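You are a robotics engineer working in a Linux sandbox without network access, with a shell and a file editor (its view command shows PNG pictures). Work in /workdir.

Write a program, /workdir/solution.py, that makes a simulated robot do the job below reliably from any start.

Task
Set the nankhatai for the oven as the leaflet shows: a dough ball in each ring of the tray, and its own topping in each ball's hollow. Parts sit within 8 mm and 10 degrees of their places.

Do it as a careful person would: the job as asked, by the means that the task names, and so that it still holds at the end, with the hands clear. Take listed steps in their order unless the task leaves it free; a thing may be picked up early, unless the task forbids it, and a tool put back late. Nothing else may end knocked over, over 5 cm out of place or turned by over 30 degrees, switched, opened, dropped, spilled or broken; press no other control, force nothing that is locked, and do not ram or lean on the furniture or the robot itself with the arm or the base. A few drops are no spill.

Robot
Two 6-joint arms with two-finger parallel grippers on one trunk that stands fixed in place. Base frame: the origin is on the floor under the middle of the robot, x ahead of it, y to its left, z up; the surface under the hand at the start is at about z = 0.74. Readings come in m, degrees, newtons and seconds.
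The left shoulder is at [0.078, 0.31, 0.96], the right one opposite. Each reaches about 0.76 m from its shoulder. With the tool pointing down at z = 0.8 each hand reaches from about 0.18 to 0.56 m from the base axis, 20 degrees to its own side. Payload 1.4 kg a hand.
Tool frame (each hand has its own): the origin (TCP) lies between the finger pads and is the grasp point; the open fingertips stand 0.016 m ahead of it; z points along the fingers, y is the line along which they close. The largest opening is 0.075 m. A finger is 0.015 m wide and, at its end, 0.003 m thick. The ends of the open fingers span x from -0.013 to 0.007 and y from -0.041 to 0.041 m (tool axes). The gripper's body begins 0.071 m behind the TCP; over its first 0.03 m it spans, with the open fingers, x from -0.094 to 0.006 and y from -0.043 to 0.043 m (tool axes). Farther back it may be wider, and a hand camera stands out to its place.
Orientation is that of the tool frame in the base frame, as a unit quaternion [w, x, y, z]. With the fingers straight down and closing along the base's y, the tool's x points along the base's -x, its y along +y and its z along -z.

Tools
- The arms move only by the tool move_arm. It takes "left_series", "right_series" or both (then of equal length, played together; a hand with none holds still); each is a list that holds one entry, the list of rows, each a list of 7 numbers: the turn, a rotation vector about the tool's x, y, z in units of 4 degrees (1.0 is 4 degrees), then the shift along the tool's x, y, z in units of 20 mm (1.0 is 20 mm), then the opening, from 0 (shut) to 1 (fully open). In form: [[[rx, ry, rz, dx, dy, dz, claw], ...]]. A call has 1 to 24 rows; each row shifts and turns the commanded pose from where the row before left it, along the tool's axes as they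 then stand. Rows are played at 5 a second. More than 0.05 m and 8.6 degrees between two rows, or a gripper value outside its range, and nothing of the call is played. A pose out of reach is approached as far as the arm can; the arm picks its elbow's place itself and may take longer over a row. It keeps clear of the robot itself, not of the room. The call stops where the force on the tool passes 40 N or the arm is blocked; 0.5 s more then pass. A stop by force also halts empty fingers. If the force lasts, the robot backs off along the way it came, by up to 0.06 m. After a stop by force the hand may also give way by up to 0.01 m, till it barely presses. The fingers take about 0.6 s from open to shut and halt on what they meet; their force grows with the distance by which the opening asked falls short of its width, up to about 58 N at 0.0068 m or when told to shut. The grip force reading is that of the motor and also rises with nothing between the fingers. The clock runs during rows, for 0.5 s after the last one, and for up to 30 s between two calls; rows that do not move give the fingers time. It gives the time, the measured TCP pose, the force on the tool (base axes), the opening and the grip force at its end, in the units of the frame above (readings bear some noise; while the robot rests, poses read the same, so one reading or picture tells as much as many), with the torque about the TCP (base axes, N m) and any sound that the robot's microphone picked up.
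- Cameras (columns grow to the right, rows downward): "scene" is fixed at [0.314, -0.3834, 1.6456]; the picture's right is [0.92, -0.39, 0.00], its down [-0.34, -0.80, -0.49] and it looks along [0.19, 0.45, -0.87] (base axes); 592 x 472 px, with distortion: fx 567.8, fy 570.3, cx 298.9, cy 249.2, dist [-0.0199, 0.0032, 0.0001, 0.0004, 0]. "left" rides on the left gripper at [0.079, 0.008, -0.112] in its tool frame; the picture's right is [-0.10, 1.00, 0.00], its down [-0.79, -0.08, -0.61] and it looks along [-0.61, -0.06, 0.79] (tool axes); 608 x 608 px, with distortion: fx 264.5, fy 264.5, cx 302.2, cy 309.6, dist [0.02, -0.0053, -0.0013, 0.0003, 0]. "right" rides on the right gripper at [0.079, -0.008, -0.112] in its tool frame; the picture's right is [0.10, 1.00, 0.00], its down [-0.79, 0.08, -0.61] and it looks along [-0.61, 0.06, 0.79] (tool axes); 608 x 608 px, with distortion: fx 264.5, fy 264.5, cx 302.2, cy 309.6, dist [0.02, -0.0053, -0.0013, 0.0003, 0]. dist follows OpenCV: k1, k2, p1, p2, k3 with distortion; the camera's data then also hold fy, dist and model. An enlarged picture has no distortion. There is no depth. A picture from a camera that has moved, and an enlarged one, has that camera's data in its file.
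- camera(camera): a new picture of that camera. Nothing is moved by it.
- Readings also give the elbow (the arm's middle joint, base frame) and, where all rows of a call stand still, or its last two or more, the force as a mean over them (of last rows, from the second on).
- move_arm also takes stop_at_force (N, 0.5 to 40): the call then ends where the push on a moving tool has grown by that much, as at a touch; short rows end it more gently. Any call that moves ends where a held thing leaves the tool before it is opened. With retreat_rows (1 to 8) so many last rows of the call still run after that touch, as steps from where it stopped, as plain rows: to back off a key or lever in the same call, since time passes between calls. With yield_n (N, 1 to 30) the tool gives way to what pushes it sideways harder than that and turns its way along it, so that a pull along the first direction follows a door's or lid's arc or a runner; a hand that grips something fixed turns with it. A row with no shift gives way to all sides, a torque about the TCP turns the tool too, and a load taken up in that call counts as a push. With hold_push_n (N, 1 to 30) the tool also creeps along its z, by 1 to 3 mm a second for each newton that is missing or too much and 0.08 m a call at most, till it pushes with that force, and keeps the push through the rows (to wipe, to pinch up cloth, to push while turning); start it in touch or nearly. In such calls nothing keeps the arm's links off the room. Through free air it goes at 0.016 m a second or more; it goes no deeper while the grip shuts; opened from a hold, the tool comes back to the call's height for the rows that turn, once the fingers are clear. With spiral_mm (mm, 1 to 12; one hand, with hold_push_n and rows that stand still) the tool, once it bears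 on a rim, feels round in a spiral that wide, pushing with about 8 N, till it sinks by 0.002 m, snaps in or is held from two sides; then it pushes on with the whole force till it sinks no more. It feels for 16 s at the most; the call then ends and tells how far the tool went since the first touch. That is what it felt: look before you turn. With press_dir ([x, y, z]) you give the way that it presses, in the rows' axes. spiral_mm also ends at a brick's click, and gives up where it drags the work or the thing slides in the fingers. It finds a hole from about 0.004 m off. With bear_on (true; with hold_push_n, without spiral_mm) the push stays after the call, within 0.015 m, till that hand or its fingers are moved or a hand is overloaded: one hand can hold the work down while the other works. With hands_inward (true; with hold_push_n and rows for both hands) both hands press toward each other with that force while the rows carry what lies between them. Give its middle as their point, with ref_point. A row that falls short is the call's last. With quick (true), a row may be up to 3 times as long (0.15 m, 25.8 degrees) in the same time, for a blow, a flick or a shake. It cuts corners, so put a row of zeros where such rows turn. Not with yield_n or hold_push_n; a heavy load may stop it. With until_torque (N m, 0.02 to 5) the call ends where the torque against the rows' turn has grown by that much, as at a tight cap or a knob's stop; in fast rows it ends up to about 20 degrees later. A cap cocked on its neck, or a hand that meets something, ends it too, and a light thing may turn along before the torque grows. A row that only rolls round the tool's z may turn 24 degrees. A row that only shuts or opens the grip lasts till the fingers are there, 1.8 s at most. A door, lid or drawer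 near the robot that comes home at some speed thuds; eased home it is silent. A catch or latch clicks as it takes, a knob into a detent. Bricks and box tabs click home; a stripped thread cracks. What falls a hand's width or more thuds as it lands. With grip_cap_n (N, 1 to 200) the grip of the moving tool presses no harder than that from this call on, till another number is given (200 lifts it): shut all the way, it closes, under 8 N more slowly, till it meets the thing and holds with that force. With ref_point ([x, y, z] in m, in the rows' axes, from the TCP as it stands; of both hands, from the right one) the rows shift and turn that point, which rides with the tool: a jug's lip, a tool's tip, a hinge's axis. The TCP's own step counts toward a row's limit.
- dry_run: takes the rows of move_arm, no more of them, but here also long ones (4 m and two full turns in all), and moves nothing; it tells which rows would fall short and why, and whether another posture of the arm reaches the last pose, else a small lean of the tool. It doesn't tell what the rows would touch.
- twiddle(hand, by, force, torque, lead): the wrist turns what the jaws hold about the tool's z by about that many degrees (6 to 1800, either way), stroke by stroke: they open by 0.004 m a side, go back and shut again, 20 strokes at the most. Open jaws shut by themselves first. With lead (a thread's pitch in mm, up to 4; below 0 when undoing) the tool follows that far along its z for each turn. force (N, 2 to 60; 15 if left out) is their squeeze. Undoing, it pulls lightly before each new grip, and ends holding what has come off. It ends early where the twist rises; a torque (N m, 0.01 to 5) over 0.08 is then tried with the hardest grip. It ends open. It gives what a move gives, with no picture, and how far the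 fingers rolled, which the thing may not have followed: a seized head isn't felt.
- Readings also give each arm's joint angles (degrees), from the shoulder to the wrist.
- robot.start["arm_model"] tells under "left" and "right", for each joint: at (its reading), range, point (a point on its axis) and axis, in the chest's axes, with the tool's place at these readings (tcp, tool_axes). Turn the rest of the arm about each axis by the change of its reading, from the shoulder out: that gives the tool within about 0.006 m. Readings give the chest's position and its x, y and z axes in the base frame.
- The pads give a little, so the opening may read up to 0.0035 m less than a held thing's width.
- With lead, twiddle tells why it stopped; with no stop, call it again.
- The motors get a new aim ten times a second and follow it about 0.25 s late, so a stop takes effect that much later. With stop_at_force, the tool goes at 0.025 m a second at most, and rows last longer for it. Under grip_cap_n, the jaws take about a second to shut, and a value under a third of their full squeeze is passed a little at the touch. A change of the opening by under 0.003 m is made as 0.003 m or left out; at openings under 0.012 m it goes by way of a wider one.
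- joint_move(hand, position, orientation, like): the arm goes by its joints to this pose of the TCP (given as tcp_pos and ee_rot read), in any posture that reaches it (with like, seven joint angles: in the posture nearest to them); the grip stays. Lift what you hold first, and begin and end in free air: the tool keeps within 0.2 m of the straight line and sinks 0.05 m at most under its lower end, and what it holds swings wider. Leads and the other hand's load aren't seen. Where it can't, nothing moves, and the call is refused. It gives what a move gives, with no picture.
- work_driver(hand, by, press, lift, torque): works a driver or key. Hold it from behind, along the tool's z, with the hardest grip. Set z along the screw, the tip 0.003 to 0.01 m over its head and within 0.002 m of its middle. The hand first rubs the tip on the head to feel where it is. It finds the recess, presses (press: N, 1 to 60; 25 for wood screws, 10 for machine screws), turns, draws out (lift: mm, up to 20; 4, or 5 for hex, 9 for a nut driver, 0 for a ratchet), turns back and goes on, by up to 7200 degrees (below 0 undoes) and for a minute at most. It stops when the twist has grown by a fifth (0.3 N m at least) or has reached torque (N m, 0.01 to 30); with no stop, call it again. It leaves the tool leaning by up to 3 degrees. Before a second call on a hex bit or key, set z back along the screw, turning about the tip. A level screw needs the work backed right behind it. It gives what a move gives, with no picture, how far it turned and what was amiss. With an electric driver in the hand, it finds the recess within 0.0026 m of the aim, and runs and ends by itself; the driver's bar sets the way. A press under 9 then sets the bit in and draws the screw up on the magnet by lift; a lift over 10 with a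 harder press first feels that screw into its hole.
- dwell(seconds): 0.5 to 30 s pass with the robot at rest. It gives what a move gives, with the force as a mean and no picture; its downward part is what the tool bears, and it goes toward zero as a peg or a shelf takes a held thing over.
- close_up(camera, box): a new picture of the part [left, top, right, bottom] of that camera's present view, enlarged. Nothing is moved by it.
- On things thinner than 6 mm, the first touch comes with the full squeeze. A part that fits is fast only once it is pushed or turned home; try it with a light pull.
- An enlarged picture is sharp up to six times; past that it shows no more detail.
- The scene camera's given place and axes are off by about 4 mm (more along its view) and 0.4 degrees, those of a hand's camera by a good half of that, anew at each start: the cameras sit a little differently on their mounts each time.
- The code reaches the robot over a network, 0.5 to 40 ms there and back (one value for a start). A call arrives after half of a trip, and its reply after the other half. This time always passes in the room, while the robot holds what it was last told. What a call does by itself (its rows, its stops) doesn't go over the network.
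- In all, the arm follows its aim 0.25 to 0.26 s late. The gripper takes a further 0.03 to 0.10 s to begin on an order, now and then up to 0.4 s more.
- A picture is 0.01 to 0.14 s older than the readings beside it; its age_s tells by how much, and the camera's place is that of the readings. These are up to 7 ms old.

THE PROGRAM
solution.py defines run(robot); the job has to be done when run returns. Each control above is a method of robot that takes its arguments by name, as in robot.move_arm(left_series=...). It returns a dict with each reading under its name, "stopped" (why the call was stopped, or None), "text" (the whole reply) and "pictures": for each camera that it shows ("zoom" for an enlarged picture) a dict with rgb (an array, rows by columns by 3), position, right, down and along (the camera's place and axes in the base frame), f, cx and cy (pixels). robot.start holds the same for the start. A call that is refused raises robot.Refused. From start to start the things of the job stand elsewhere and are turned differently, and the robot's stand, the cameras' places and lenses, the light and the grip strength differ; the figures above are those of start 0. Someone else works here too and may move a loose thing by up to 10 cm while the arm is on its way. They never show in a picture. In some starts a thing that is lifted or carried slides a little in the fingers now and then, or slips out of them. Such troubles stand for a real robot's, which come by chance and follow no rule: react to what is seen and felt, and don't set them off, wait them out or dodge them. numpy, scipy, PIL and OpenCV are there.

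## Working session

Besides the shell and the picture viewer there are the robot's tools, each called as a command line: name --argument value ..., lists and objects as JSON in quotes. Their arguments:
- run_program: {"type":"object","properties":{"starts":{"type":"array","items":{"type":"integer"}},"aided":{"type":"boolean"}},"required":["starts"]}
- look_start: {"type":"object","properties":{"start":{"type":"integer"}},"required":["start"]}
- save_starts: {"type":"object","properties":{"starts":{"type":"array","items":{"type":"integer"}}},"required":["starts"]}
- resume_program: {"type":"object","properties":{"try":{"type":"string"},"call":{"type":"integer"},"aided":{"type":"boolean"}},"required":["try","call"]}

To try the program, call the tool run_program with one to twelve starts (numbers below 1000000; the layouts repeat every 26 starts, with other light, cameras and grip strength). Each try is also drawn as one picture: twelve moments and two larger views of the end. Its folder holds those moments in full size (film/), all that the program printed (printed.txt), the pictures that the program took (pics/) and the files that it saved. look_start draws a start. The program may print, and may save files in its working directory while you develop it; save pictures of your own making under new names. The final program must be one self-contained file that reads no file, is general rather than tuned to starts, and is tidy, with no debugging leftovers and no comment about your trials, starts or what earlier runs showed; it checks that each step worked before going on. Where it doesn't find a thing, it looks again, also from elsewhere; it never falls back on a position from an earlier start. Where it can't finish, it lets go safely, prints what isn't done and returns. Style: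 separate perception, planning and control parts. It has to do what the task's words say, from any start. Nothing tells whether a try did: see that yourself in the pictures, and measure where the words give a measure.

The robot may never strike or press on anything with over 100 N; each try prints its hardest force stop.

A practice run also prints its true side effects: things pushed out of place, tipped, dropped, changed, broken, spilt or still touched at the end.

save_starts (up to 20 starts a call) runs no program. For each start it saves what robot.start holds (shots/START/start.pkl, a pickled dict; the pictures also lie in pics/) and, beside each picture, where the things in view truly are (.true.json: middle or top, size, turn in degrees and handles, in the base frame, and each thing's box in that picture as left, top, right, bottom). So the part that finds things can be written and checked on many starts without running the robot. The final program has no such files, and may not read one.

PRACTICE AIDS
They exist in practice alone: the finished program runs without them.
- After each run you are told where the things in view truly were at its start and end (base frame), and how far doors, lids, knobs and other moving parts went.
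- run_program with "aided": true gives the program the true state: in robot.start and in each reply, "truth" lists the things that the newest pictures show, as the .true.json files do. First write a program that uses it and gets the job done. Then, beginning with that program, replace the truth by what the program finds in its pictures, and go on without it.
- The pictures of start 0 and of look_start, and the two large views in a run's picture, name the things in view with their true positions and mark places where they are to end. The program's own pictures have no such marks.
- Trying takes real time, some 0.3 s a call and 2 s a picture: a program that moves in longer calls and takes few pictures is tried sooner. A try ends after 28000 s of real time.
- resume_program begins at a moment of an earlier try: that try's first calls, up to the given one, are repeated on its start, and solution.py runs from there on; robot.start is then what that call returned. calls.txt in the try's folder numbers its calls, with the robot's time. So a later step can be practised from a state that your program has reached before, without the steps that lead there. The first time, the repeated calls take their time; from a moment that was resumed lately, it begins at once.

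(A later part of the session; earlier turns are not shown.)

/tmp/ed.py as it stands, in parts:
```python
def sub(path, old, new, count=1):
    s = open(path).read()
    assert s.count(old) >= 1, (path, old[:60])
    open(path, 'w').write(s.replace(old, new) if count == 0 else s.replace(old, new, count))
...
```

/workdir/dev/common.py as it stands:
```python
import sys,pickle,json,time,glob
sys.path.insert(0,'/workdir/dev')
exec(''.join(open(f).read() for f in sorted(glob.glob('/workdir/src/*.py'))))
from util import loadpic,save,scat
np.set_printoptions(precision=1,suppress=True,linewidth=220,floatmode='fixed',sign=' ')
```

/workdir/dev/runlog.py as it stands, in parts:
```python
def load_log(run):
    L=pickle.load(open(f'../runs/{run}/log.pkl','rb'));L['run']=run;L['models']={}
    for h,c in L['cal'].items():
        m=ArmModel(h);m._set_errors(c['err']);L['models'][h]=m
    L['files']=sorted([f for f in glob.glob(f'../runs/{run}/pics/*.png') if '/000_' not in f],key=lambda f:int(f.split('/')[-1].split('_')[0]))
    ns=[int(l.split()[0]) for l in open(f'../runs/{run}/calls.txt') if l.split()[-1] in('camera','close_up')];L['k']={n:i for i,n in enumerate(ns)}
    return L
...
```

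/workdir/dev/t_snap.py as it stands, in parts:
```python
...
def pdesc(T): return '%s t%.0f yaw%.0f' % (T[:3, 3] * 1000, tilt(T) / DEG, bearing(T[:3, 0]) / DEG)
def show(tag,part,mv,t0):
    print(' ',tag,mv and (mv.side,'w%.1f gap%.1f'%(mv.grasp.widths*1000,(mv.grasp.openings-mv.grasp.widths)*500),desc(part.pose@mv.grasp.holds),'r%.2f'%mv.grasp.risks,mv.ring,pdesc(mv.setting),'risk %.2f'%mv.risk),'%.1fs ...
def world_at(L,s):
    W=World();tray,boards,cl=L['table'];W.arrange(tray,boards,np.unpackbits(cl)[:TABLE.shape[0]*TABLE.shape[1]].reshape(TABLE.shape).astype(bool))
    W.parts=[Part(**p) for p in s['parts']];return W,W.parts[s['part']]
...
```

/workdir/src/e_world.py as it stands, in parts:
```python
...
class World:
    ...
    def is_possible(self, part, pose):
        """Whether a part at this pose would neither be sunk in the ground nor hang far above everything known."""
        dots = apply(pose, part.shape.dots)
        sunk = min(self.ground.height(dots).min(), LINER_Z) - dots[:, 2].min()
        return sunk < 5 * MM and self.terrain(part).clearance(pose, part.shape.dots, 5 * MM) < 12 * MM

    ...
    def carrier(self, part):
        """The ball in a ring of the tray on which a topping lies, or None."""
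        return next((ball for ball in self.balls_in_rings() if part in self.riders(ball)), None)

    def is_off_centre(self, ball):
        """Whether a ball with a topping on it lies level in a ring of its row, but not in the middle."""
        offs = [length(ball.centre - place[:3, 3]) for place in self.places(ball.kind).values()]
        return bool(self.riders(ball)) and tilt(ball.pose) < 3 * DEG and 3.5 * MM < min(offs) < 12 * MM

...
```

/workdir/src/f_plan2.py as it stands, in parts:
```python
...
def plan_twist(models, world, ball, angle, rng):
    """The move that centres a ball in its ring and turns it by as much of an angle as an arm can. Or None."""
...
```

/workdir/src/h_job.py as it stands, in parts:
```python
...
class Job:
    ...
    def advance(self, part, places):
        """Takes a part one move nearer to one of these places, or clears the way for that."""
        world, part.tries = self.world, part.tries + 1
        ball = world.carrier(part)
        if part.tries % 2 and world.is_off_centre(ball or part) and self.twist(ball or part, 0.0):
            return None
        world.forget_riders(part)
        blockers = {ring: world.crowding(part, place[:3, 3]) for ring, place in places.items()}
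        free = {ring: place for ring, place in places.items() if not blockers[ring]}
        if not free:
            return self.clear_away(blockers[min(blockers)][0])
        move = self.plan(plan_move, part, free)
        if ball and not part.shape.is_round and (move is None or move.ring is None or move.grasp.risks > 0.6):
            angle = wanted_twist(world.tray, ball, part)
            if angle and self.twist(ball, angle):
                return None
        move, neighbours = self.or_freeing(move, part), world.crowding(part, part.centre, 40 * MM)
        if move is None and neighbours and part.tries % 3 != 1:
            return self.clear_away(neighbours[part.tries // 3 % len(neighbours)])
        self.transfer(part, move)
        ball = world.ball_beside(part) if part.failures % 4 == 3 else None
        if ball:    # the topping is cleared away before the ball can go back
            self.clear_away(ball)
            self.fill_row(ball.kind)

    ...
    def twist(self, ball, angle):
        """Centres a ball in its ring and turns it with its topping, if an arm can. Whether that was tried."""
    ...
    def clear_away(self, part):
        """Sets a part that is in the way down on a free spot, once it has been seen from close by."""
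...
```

```bash
cd /workdir; cat dev/trace.py; cat dev/t_snap.py; cat build.sh; cat dev/brief.sh
```

```text
# ---- development tracing (never part of the final file)
import pickle, time, traceback
np.set_printoptions(precision=1, suppress=True, linewidth=220, floatmode='fixed', sign=' ')
LOG = dict(outl=[], views=[], cal={}, snaps=[])
CAP = [4800]
class Tap:
    def __init__(s, robot): s.r = robot; s.start = robot.start; s.Refused = robot.Refused; s.last = robot.start; s.n = 0; s.truth = []; s.pic = None; s.clock = 0; s.k = 0; s.t0 = time.time()
    def __getattr__(s, n):
        def f(**k):
            if time.time() - s.t0 > CAP[0]: raise TimeoutError('dev cap')
            s.last = getattr(s.r, n)(**k); s.n += 1; s.clock = s.last.get('clock', s.clock)
            if n in ('move_arm', 'joint_move'): s.mv = s.last
            if n in ('camera', 'close_up'): s.truth = s.last.get('truth') or []; s.pic = list(s.last['pictures'].values())[0]; s.k += 1
            if s.last.get('stopped'): P('slip stop' if 'left the tool' in s.last['stopped'] else 'STOPPED ' + s.last['stopped'][:120])
            for line in s.last.get('text', '').split('\n'):
                if 'sound' in line.lower() or 'thud' in line.lower(): P('SOUND', line)
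            return s.last
        return f
TAP = None
OUT = open('trace.txt', 'w')
def P(*a): print(f'[{TAP.n} {TAP.clock:.0f}s]', *a, flush=True, file=OUT)
def desc(T): return 'y%.0f p%.0f r%.0f' % (wrap(bearing(T[:3, 1]) - np.pi / 2) / DEG, np.arctan2(-T[2, 0], -T[2, 2]) / DEG, np.arcsin(T[2, 1]) / DEG)
def pdesc(T): return '%s t%.0f yaw%.0f' % (T[:3, 3] * 1000, tilt(T) / DEG, bearing(T[:3, 0]) / DEG)
OFF = [np.eye(4)]
def vs_truth(kind, pose):
    m = [t for t in TAP.truth if kind in t['name']]
    if not m: return ''
    pose = OFF[0] @ pose
    t = min(m, key=lambda t: length(pose[:3, 3] - t['centre']))
    return '| err %s true t%d dyaw %.0f' % ((pose[:3, 3] - t['centre']) * 1000, t['tilt'], 0 if SHAPES[kind].is_round else wrap(bearing(pose[:3, 0]) - t['yaw'] * DEG) / DEG)
def hook(owner, name):
    old = getattr(owner, name) if isinstance(owner, type) else owner[name]
    def deco(f):
        def new(*a, **k): return f(old, *a, **k)
        if isinstance(owner, type): setattr(owner, name, staticmethod(new) if isinstance(owner.__dict__[name], staticmethod) else new)
        else: owner[name] = new
    return deco
G = globals()
def meta(p): return {k: v for k, v in p.items() if k != 'rgb'}
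def dump(): pickle.dump(LOG, open('log.pkl', 'wb'))
@hook(Scout, 'locate_tray')
def _(old, s):
    T = old(s); tt = [t for t in TAP.truth if 'tray' in t['name']]
    if tt: OFF[0] = tray_pose(*tt[0]['centre'][:2], tt[0]['yaw'] * DEG) @ inverse(T)
    P('tray', pdesc(T)); LOG['off'] = OFF[0]; return T
@hook(ArmModel, 'learn')
def _(old, m, joints, play, camera, cov):
    tip = inverse(m.mount)[:3, 3]; m.errs = getattr(m, 'errs', []) + [length(apply(m.camera_pose(joints, play), tip) - apply(camera, tip)) * 1000]
    old(m, joints, play, camera, cov)
@hook(Scout, 'calibrate')
def _(old, s, arm, tray):
    ok = old(s, arm, tray); P('calibrated', ok, arm.side, np.array(getattr(arm.model, 'errs', [])), 'cast', arm.cast is not None and arm.cast * 100)
    LOG['cal'][arm.side] = dict(err=arm.model._errors, cast=arm.cast, sight=arm.model.sightings); return ok
@hook(Scout, 'survey')
def _(old, s, tray, wide=False):
    old(s, tray, wide); w = s.world
    P('survey', wide, [np.round(b[1] * 1000).tolist() for b in w.boards], ' '.join('%s(%.0f,%.0f)%.2f' % (p.kind[:4], *p.centre[:2] * 1000, p.score) for p in w.parts))
    LOG['table'] = (w.tray, w.boards, np.packbits(w.clutter))
@hook(Arm, 'view')
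def _(old, a):
    v = old(a); LOG['views'].append(dict(n=TAP.n, k=TAP.k, side=a.side, pose=v.picture.pose, opening=a.opening, load=a.load, meta=meta(TAP.pic))); return v
@hook(World, 'observe')
def _(old, w, *views):
    before = list(w.parts); old(w, *views)
    d = lambda p: '%s(%.0f,%.0f,%.0f)%.2f' % (p.kind[:4], *p.centre * 1000, p.score)
    gone, new = [d(p) for p in before if p not in w.parts], [d(p) for p in w.parts if p not in before]
    if before and (gone or new): P('  observe: gone', gone, 'new', new)
@hook(Arm, 'outline')
def _(old, arm, kind, centre):
    o = old(arm, kind, centre)
    LOG['outl'].append(dict(n=TAP.n, k=TAP.k, side=arm.side, kind=kind, guess=centre.copy(), pose=arm.camera_pose, tool=arm.pose, opening=arm.opening, held=len(arm.load) > 0, meta=meta(TAP.pic), truth=TAP.truth, ok=o is not None))
    if o is None: P('   no outline', kind, centre * 1000)
    return o
FITS = []
@hook(G, 'fit_part')
def _(old, shape, outlines, guess):
    f = old(shape, outlines, guess); FITS.append('%s%.0f' % ('' if f.matches else 'BAD', min(f.lead, 99)))
    LOG['outl'][-1].setdefault('fits', []).append(dict(guess=guess, pose=f.pose, matches=f.matches, count=len(outlines))); return f
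@hook(G, 'refit_part')
def _(old, shape, outline, guess, doubt):
    T = old(shape, outline, guess, doubt); FITS.append('BAD' if T is None else 'ok')
    LOG['outl'][-1].setdefault('fits', []).append(dict(guess=guess, doubt=doubt, pose=guess if T is None else T, matches=T is not None, count=1)); return T
def fits():
    s = ','.join(FITS); FITS.clear(); return s
@hook(Scout, 'inspect')
def _(old, s, part):
    old(s, part)
    if part in s.world.parts:
        pl = s.world.places(part.kind); near = min(pl.values(), key=lambda T: length(T[:3, 3] - part.centre), default=None)
        extra = '' if near is None or length(near[:3, 3] - part.centre) > 0.02 else 'PLACE off %s turn %.1f ring %s' % ((part.centre - near[:3, 3]) * 1000, lies_differently(part.shape, part.pose, near) / DEG, s.world.ring_of(part))
        P('inspect', part.kind, pdesc(part.pose), fits(), vs_truth(part.kind, part.pose), extra)
    else: P('inspect', part.kind, part.centre * 1000, 'MIRAGE' if part in s.world.mirages else 'GONE', fits(), vs_truth(part.kind, part.pose))
@hook(Scout, 'remeasure')
def _(old, s, arm, part):
    T = old(s, arm, part); P('  remeasure', part.kind, 'CHANGED' if T is None else (T[:3, 3] - part.centre) * 1000, fits(), vs_truth(part.kind, part.pose if T is None else T)); return T
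@hook(G, 'plan_move')
def _(old, models, world, part, places, rng):
    LOG['snaps'].append(dict(n=TAP.n, part=world.parts.index(part), parts=[dict(vars(p)) for p in world.parts])); dump()
    t0 = time.process_time(); mv = old(models, world, part, places, rng)
    if mv is None: P('PLAN NONE', part.kind)
    else: P('PLAN', part.kind, mv.side, 'w%.1f gap%.1f' % (mv.grasp.widths * 1000, (mv.grasp.openings - mv.grasp.widths) * 500), desc(part.pose @ mv.grasp.holds), 'r%.2f' % mv.grasp.risks, '-> ring', mv.ring, pdesc(mv.setting), desc(mv.release), 'drop %.1f' % (1000 * (mv.release - mv.setting @ mv.grasp.holds)[2, 3]), 'risk %.2f' % mv.risk, '%.1fs' % (time.process_time() - t0))
    return mv
@hook(G, 'plan_freeing')
def _(old, models, world, part, rng):
    mv = old(models, world, part, rng)
    P('FREEING', mv and (mv.side, 'w%.1f' % (mv.grasp.widths * 1000), desc(part.pose @ mv.grasp.holds), 'r%.2f' % mv.grasp.risks, pdesc(mv.setting), 'risk %.2f' % mv.risk)); return mv
@hook(Arm, '_send')
def _(old, a, aims):
    j0 = a.joints; stop = old(a, aims)
    if stop == SHORT: P('STOPPED fell short', [l[-110:] for l in TAP.mv['text'].split('\n') if SHORT in l], a.side, 'from', j0 / DEG, 'at', a.joints / DEG, 'aims', aims[-1] / DEG)
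    elif stop and SLIP not in stop: P('   where', a.side, apply(a.pose, FINGERTIP) * 1000, desc(a.pose), 'from', j0 / DEG, 'at', a.joints / DEG, 'to', aims[-1] / DEG, 'F', TAP.mv[a.side + '_wrist_force'])
    return stop
@hook(Arm, '_anchor')
def _(old, a):
    j0, p0 = a.joints, a.pose; old(a); P('  anchor', 'FAILED' if a.adrift else '', (a.joints - j0) / DEG, (a.pose - p0)[:3, 3] * 1000, 'droop', a.droop / DEG)
@hook(Arm, 'settle')
def _(old, a, goal, *b):
    n = TAP.n; ok = old(a, goal, *b)
    P('  settle', ok, 'calls', TAP.n - n, 'miss', (apply(a.pose, FINGERTIP) - apply(goal, FINGERTIP)) * 1000, 'rot', rotation_between(goal, a.pose) / DEG, 'elbow %.0f' % (a.joints[2] / DEG), 'F', TAP.mv[a.side + '_wrist_force']); return ok
@hook(Arm, 'set_opening')
def _(old, a, w):
    n, c = TAP.n, TAP.clock; old(a, w); P('  opening %.1f -> %.1f' % (w * 1000, a.opening * 1000), 'calls', TAP.n - n, '%.1fs' % (TAP.clock - c), 'grip', TAP.mv[a.side + '_grip_force'])
@hook(Transfer, 'measure_hold')
def _(old, t, *spread):
    before = t.held_pose(); r = old(t, *spread); d = difference(before, t.held_pose())
    P('  hold' if r else '  hold LOST', d[:3] * 1000, d[3:] / DEG, fits(), 'w%.1f/%.1fN' % (t.arm.opening * 1000, TAP.mv[t.arm.side + '_grip_force']), 't%.0f' % (tilt(t.held_pose()) / DEG), vs_truth(t.part.kind, t.held_pose())); return r
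@hook(G, 'adapt_move')
def _(old, model, world, part, move, rng):
    new = old(model, world, part, move, rng)
    if not new or new.ring != move.ring or length(new.setting[:3, 3] - move.setting[:3, 3]) > 0.01: P('  ADAPT', move.ring, '->', new and (new.ring, pdesc(new.setting)))
    return new
@hook(G, 'plan_twist')
def _(old, models, world, ball, angle, rng):
    mv = old(models, world, ball, angle, rng); P('TWIST %.0f' % (angle / DEG), mv and (mv.side, desc(ball.pose @ mv.grasp.holds), desc(mv.release), 'risk %.2f' % mv.risk)); return mv
@hook(Job, 'clear_away')
def _(old, j, part): P('CLEAR', part.kind, part.centre * 1000, part.exact); return old(j, part)
@hook(Scout, 'review')
def _(old, s): P('REVIEW'); return old(s)
@hook(G, 'has_moved')
def _(old, pic, tray):
    r = old(pic, tray)
    if r: d = difference(tray, find_tray(pic, tray, 2.5)); P('TRAY MOVED', d[:2] * 1000, d[5] / DEG)
    return r
@hook(Transfer, 'run')
def _(old, t):
    ok = old(t)
    if not ok: P('TRANSFER FAILED')
    return ok
_run = run
def run(robot):
    global TAP
    TAP = Tap(robot); t0 = time.time()
    try: _run(TAP)
    except TimeoutError: print('dev cap')
    except Exception: print(traceback.format_exc()[-900:])
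    P('real %.0fs cpu %.0fs' % (time.time() - t0, time.process_time())); dump()
exec(open('common.py').read());exec(open('runlog.py').read())
def desc(T): return 'y%.0f p%.0f r%.0f' % (wrap(bearing(T[:3, 1]) - np.pi / 2) / DEG, np.arctan2(-T[2, 0], -T[2, 2]) / DEG, np.arcsin(T[2, 1]) / DEG)
def pdesc(T): return '%s t%.0f yaw%.0f' % (T[:3, 3] * 1000, tilt(T) / DEG, bearing(T[:3, 0]) / DEG)
def show(tag,part,mv,t0):
    print(' ',tag,mv and (mv.side,'w%.1f gap%.1f'%(mv.grasp.widths*1000,(mv.grasp.openings-mv.grasp.widths)*500),desc(part.pose@mv.grasp.holds),'r%.2f'%mv.grasp.risks,mv.ring,pdesc(mv.setting),'risk %.2f'%mv.risk),'%.1fs'%(time.time()-t0))
def world_at(L,s):
    W=World();tray,boards,cl=L['table'];W.arrange(tray,boards,np.unpackbits(cl)[:TABLE.shape[0]*TABLE.shape[1]].reshape(TABLE.shape).astype(bool))
    W.parts=[Part(**p) for p in s['parts']];return W,W.parts[s['part']]
rng=np.random.default_rng(0)
if __name__=='__main__':
  for a in sys.argv[1:]:
    run,r=a.split(':');lo,hi=map(int,r.split('-'));L=load_log(run);models=list(L['models'].values())
    for s in L['snaps']:
        if lo<=s['n']<=hi:
            W,part=world_at(L,s);print(run,s['n'],part.kind,pdesc(part.pose),'edge %.1f'%(1000*max(inside_plate(*b,part.centre) for b in W.boards)))
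            t0=time.time();mv=plan_move(models,W,part,W.open_places(part.kind),rng);show('move',part,mv,t0)
            if mv is None or mv.grasp.risks>0.8: t0=time.time();show('free',part,plan_freeing(models,W,part,rng),t0)
#!/bin/bash
# usage: build.sh [extra files appended]
cd /workdir; cat src/*.py "$@" > solution.py; python -m py_compile solution.py && wc -l solution.py
#!/bin/bash
# only the unusual lines of a trace, with the plan before them
grep -nE 'PLAN NONE|FAILED|STOPPED|SOUND|MIRAGE|GONE|CHANGED|ADAPT|BAD|no outline|settle False|survey|tray|ring None$|real|TWIST|CLEAR|TRAY|LOST|REVIEW|calls ([6-9]|[0-9][0-9])' /workdir/runs/$1/trace.txt | sed 's/  */ /g' | cut -c1-${2:-170}
```

```bash
cd /workdir; cat dev/common.py; cat > dev/t_new.py <<'EOF'
exec(open('t_snap.py').read().split("if __name__")[0])
for a in sys.argv[1:]:
    run,r=a.split(':');lo,hi=map(int,r.split('-'));L=load_log(run);models=list(L['models'].values())
    for s in L['snaps']:
        if lo<=s['n']<=hi:
            W,part=world_at(L,s);ball=W.carrier(part)
            oc=W.is_off_centre(ball or part)
            print(run,s['n'],part.kind,pdesc(part.pose),'carrier',bool(ball),'off',oc, 'possible', W.is_possible(part,part.pose))
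            if ball:
                t0=time.time();show('twist',ball,plan_twist(models,W,ball,0.0 if oc else 0.5,rng),t0)
EOF
cd dev; python t_new.py 036_start162:700-1400 036_start165:480-620; awk 'length>120' ../src/*.py
```

```text
import sys,pickle,json,time,glob
sys.path.insert(0,'/workdir/dev')
exec(''.join(open(f).read() for f in sorted(glob.glob('/workdir/src/*.py'))))
from util import loadpic,save,scat
np.set_printoptions(precision=1,suppress=True,linewidth=220,floatmode='fixed',sign=' ')
036_start162 712 pistachio [ 507.1 -300.2  745.6] t98 yaw131 carrier False off False possible True
036_start162 736 pistachio [ 507.9 -299.2  745.5] t98 yaw128 carrier False off False possible True
036_start162 758 pistachio [ 300.5   28.0  745.0] t0 yaw30 carrier False off False possible True
036_start162 783 pistachio [ 475.2  204.3  763.8] t76 yaw-84 carrier True off False possible True
  twist ('left', 'w41.4 gap9.0', 'y-98 p5 r0', 'r0.05', None, '[ 474.6  202.0  752.5] t0 yaw-2', 'risk 0.06') 1.3s
036_start162 805 pistachio [ 564.7 -217.7  753.0] t0 yaw-87 carrier False off False possible True
036_start162 831 pistachio [ 476.7  203.6  763.8] t76 yaw-84 carrier True off False possible True
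  twist ('left', 'w41.4 gap9.0', 'y-98 p0 r0', 'r0.04', None, '[ 474.6  202.0  752.5] t0 yaw-1', 'risk 0.06') 1.2s
036_start162 851 pistachio [ 471.1  207.8  763.6] t98 yaw-9 carrier True off True possible True
  twist ('left', 'w41.4 gap9.0', 'y84 p1 r0', 'r0.04', None, '[ 474.6  202.0  752.5] t0 yaw39', 'risk 0.05') 1.0s
036_start162 867 pistachio [ 470.0  207.9  763.6] t99 yaw-24 carrier True off True possible True
  twist ('left', 'w41.4 gap9.0', 'y92 p-2 r0', 'r0.05', None, '[ 474.6  202.0  752.5] t0 yaw39', 'risk 0.06') 1.5s
036_start162 886 pistachio [ 466.2  210.9  763.6] t99 yaw3 carrier True off True possible True
  twist ('left', 'w41.4 gap9.0', 'y82 p-1 r-0', 'r0.04', None, '[ 474.6  202.0  752.5] t0 yaw-0', 'risk 0.05') 1.2s
036_start162 927 pistachio [ 468.0  207.1  763.5] t98 yaw24 carrier True off True possible True
  twist ('left', 'w41.4 gap9.0', 'y-105 p-0 r0', 'r0.04', None, '[ 474.6  202.0  752.5] t0 yaw-0', 'risk 0.05') 1.3s
036_start162 945 pistachio [ 465.0  212.8  763.5] t98 yaw-0 carrier True off True possible True
  twist ('left', 'w41.4 gap9.0', 'y81 p3 r-0', 'r0.05', None, '[ 474.6  202.0  752.5] t0 yaw-24', 'risk 0.06') 1.7s
036_start162 954 pistachio [ 466.6  214.4  763.6] t98 yaw-0 carrier True off True possible True
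  twist ('left', 'w41.4 gap9.0', 'y-92 p3 r0', 'r0.04', None, '[ 474.6  202.0  752.5] t0 yaw-24', 'risk 0.06') 1.0s
036_start162 963 pistachio [ 466.3  210.4  763.6] t96 yaw-0 carrier True off True possible True
  twist ('left', 'w41.4 gap9.0', 'y-92 p-2 r0', 'r0.04', None, '[ 474.6  202.0  752.5] t0 yaw-24', 'risk 0.06') 1.2s
036_start162 1007 pistachio [ 468.4  213.8  764.0] t130 yaw47 carrier True off True possible True
  twist ('left', 'w41.4 gap9.0', 'y81 p-10 r0', 'r0.05', None, '[ 474.6  202.0  752.5] t0 yaw-24', 'risk 0.07') 1.5s
036_start162 1029 pistachio [ 461.6  199.8  763.6] t99 yaw-29 carrier True off True possible True
  twist ('left', 'w41.4 gap9.0', 'y47 p1 r-0', 'r0.05', None, '[ 474.6  202.0  752.5] t0 yaw-73', 'risk 0.07') 1.6s
036_start162 1095 cocoa [ 461.4  204.2  752.5] t0 yaw-44 carrier False off False possible True
036_start162 1126 pistachio [ 476.1  204.5  763.5] t98 yaw88 carrier True off False possible True
  twist ('left', 'w41.4 gap9.0', 'y59 p2 r0', 'r0.04', None, '[ 474.6  202.0  752.5] t0 yaw-168', 'risk 0.06') 1.9s
036_start162 1147 pistachio [ 475.6  201.1  763.8] t76 yaw38 carrier True off True possible True
  twist ('left', 'w41.4 gap9.0', 'y-109 p-2 r0', 'r0.04', None, '[ 474.6  202.0  752.5] t0 yaw101', 'risk 0.05') 1.2s
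036_start162 1167 pistachio [ 467.2  195.9  763.8] t78 yaw-0 carrier True off True possible True
  twist ('left', 'w41.4 gap9.0', 'y-117 p-1 r0', 'r0.04', None, '[ 474.6  202.0  752.5] t0 yaw63', 'risk 0.05') 1.6s
036_start162 1183 pistachio [ 467.3  195.5  763.8] t76 yaw-0 carrier True off True possible True
  twist ('left', 'w41.4 gap9.0', 'y71 p3 r-0', 'r0.04', None, '[ 474.6  202.0  752.5] t0 yaw63', 'risk 0.06') 1.4s
036_start162 1207 pistachio [ 359.1  210.7  745.8] t77 yaw26 carrier False off False possible True
036_start162 1231 pistachio [ 461.8  204.9  763.6] t99 yaw-67 carrier True off True possible True
  twist ('left', 'w41.4 gap9.0', 'y63 p3 r0', 'r0.04', None, '[ 474.6  202.0  752.5] t0 yaw63', 'risk 0.06') 1.5s
036_start162 1251 pistachio [ 462.9  196.6  763.6] t98 yaw-10 carrier True off True possible True
  twist ('left', 'w41.4 gap9.0', 'y87 p3 r-0', 'r0.04', None, '[ 474.6  202.0  752.5] t0 yaw124', 'risk 0.05') 1.6s
036_start162 1266 pistachio [ 463.2  199.7  763.6] t98 yaw-30 carrier True off True possible True
  twist ('left', 'w41.4 gap9.0', 'y79 p2 r0', 'r0.04', None, '[ 474.6  202.0  752.5] t0 yaw124', 'risk 0.05') 0.7s
036_start162 1285 pistachio [ 465.3  197.4  763.6] t98 yaw-0 carrier True off True possible True
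  twist ('left', 'w41.4 gap9.0', 'y4 p2 r-0', 'r0.05', None, '[ 474.6  202.0  752.5] t0 yaw154', 'risk 0.07') 1.4s
036_start162 1331 pistachio [ 465.2  196.1  763.6] t97 yaw-20 carrier True off True possible True
  twist ('left', 'w41.4 gap9.0', 'y56 p-0 r-0', 'r0.05', None, '[ 474.6  202.0  752.5] t0 yaw154', 'risk 0.07') 1.4s
036_start162 1352 pistachio [ 466.9  197.8  763.5] t98 yaw1 carrier True off True possible True
  twist ('left', 'w41.4 gap9.0', 'y41 p7 r0', 'r0.05', None, '[ 474.6  202.0  752.5] t0 yaw176', 'risk 0.06') 2.0s
036_start162 1372 pistachio [ 460.7  206.9  763.9] t43 yaw-42 carrier True off True possible True
  twist ('left', 'w41.4 gap9.0', 'y-49 p4 r0', 'r0.05', None, '[ 474.6  202.0  752.5] t0 yaw176', 'risk 0.06') 0.7s
036_start162 1397 pistachio [ 354.5  221.8  745.0] t0 yaw-70 carrier False off False possible True
036_start165 480 almond [ 582.1  128.2  762.5] t0 yaw-89 carrier True off False possible True
  twist ('left', 'w41.4 gap9.0', 'y-29 p32 r-0', 'r0.12', None, '[ 589.0  127.4  752.5] t0 yaw30', 'risk 0.20') 1.3s
036_start165 504 almond [ 586.9  125.7  760.2] t0 yaw-30 carrier True off False possible True
  twist None 1.2s
036_start165 533 almond [ 590.3  131.3  762.7] t17 yaw-69 carrier True off False possible True
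  twist None 1.6s
036_start165 558 almond [ 588.5  133.2  761.1] t0 yaw-100 carrier True off False possible True
  twist None 1.1s
036_start165 574 almond [ 582.7  135.0  761.5] t0 yaw-103 carrier True off False possible True
  twist None 0.5s
036_start165 612 almond [ 582.5  135.3  761.7] t0 yaw-103 carrier True off False possible True
  twist None 0.6s
```

```bash
cd /workdir/dev; python t_snap.py 036_start163:680-1000 | cut -c1-200
```

```text
036_start163 686 pistachio [ 290.8  304.4  745.5] t125 yaw152 edge -141.4
  move ('left', 'w20.2 gap6.0', 'y63 p-31 r-3', 'r0.80', None, '[ 510.0  330.0  754.1] t52 yaw180', 'risk 4.10') 2.2s
  free None 0.2s
036_start163 712 pistachio [ 514.8 -225.4  753.0] t0 yaw166 edge 87.5
  move ('right', 'w11.4 gap9.0', 'y-13 p7 r0', 'r0.10', None, '[ 360.0 -210.0  745.0] t0 yaw90', 'risk 0.83') 1.5s
036_start163 736 pistachio [387.0 -93.8 745.0] t0 yaw119 edge -51.7
  move ('left', 'w11.4 gap9.0', 'y-61 p21 r-0', 'r0.16', np.int64(7), '[ 550.5  140.8  763.0] t0 yaw-178', 'risk 0.25') 0.9s
036_start163 767 pistachio [ 302.8  317.0  745.5] t125 yaw123 edge -130.0
  move ('left', 'w20.2 gap6.0', 'y34 p-33 r-1', 'r1.05', None, '[ 480.0  300.0  754.0] t48 yaw-2', 'risk 4.06') 1.0s
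  free None 0.3s
036_start163 792 pistachio [ 283.3  503.5  745.2] t161 yaw3 edge -160.1
  move ('left', 'w20.2 gap4.5', 'y93 p46 r1', 'r1.00', None, '[ 300.0  510.0  746.0] t80 yaw-132', 'risk 5.50') 1.4s
  free None 0.2s
036_start163 813 pistachio [ 287.3  501.7  745.0] t180 yaw1 edge -155.8
  move ('left', 'w11.4 gap3.0', 'y1 p-36 r1', 'r0.34', None, '[ 330.0  300.0  749.6] t97 yaw-1', 'risk 5.46') 1.3s
036_start163 834 pistachio [ 388.3  417.9  745.5] t98 yaw5 edge -49.5
  move ('left', 'w20.2 gap6.0', 'y95 p-35 r3', 'r1.04', None, '[360.0 -60.0 745.8] t20 yaw-179', 'risk 2.90') 1.7s
  free None 0.4s
036_start163 854 pistachio [ 385.9  417.5  745.6] t98 yaw3 edge -51.9
  move ('left', 'w20.2 gap9.0', 'y93 p-32 r2', 'r0.82', None, '[ 480.0  390.0  753.7] t17 yaw-23', 'risk 2.85') 1.6s
  free None 0.2s
036_start163 904 pistachio [ 384.6  415.9  745.6] t98 yaw-1 edge -53.2
  move ('left', 'w20.2 gap9.0', 'y88 p-35 r3', 'r1.05', None, '[ 540.0  300.0  753.7] t18 yaw-66', 'risk 2.89') 1.6s
  free None 0.3s
036_start163 923 pistachio [ 381.9  413.8  745.6] t96 yaw-4 edge -55.7
  move ('left', 'w20.2 gap6.0', 'y86 p-26 r3', 'r1.00', None, '[ 330.0  180.0  745.8] t21 yaw160', 'risk 2.94') 1.6s
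  free None 0.3s
036_start163 943 pistachio [ 380.2  415.4  745.6] t97 yaw-8 edge -57.5
  move ('left', 'w20.2 gap6.0', 'y82 p-31 r2', 'r1.06', None, '[ 510.0  420.0  753.7] t19 yaw-5', 'risk 2.88') 1.8s
  free None 0.3s
036_start163 996 pistachio [ 381.2  414.4  745.6] t97 yaw-10 edge -56.5
  move ('left', 'w20.2 gap4.5', 'y80 p-31 r1', 'r1.05', None, '[ 480.0  300.0  753.8] t25 yaw-159', 'risk 2.96') 1.9s
  free None 0.3s
```

```bash
cd /workdir; cat /tmp/ed.py; python - <<'EOF'
exec(open('/tmp/ed.py').read())
p='src/h_job.py'
sub(p,"""self.twist(ball or part, 0.0):
            return None
""","""self.twist(ball or part, 0.0):
            return
""")
sub(p,"""            return self.clear_away(blockers[min(blockers)][0])
""","""            self.clear_away(blockers[min(blockers)][0])
            return
""")
sub(p,"""            if angle and self.twist(ball, angle):
                return None
""","""            if angle and self.twist(ball, angle):
                return
""")
sub(p,"""            return self.clear_away(neighbours[part.tries // 3 % len(neighbours)])
""","""            self.clear_away(neighbours[part.tries // 3 % len(neighbours)])
            return
""")
EOF
./build.sh dev/trace.py
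```

```text
def sub(path, old, new, count=1):
    s = open(path).read()
    assert s.count(old) >= 1, (path, old[:60])
    open(path, 'w').write(s.replace(old, new) if count == 0 else s.replace(old, new, count))
def between(path, first, last, new):
    s = open(path).read()
    i = s.index(first); j = len(s) if last is None else s.index(last, i)
    open(path, 'w').write(s[:i] + new + s[j:])
2448 solution.py
```

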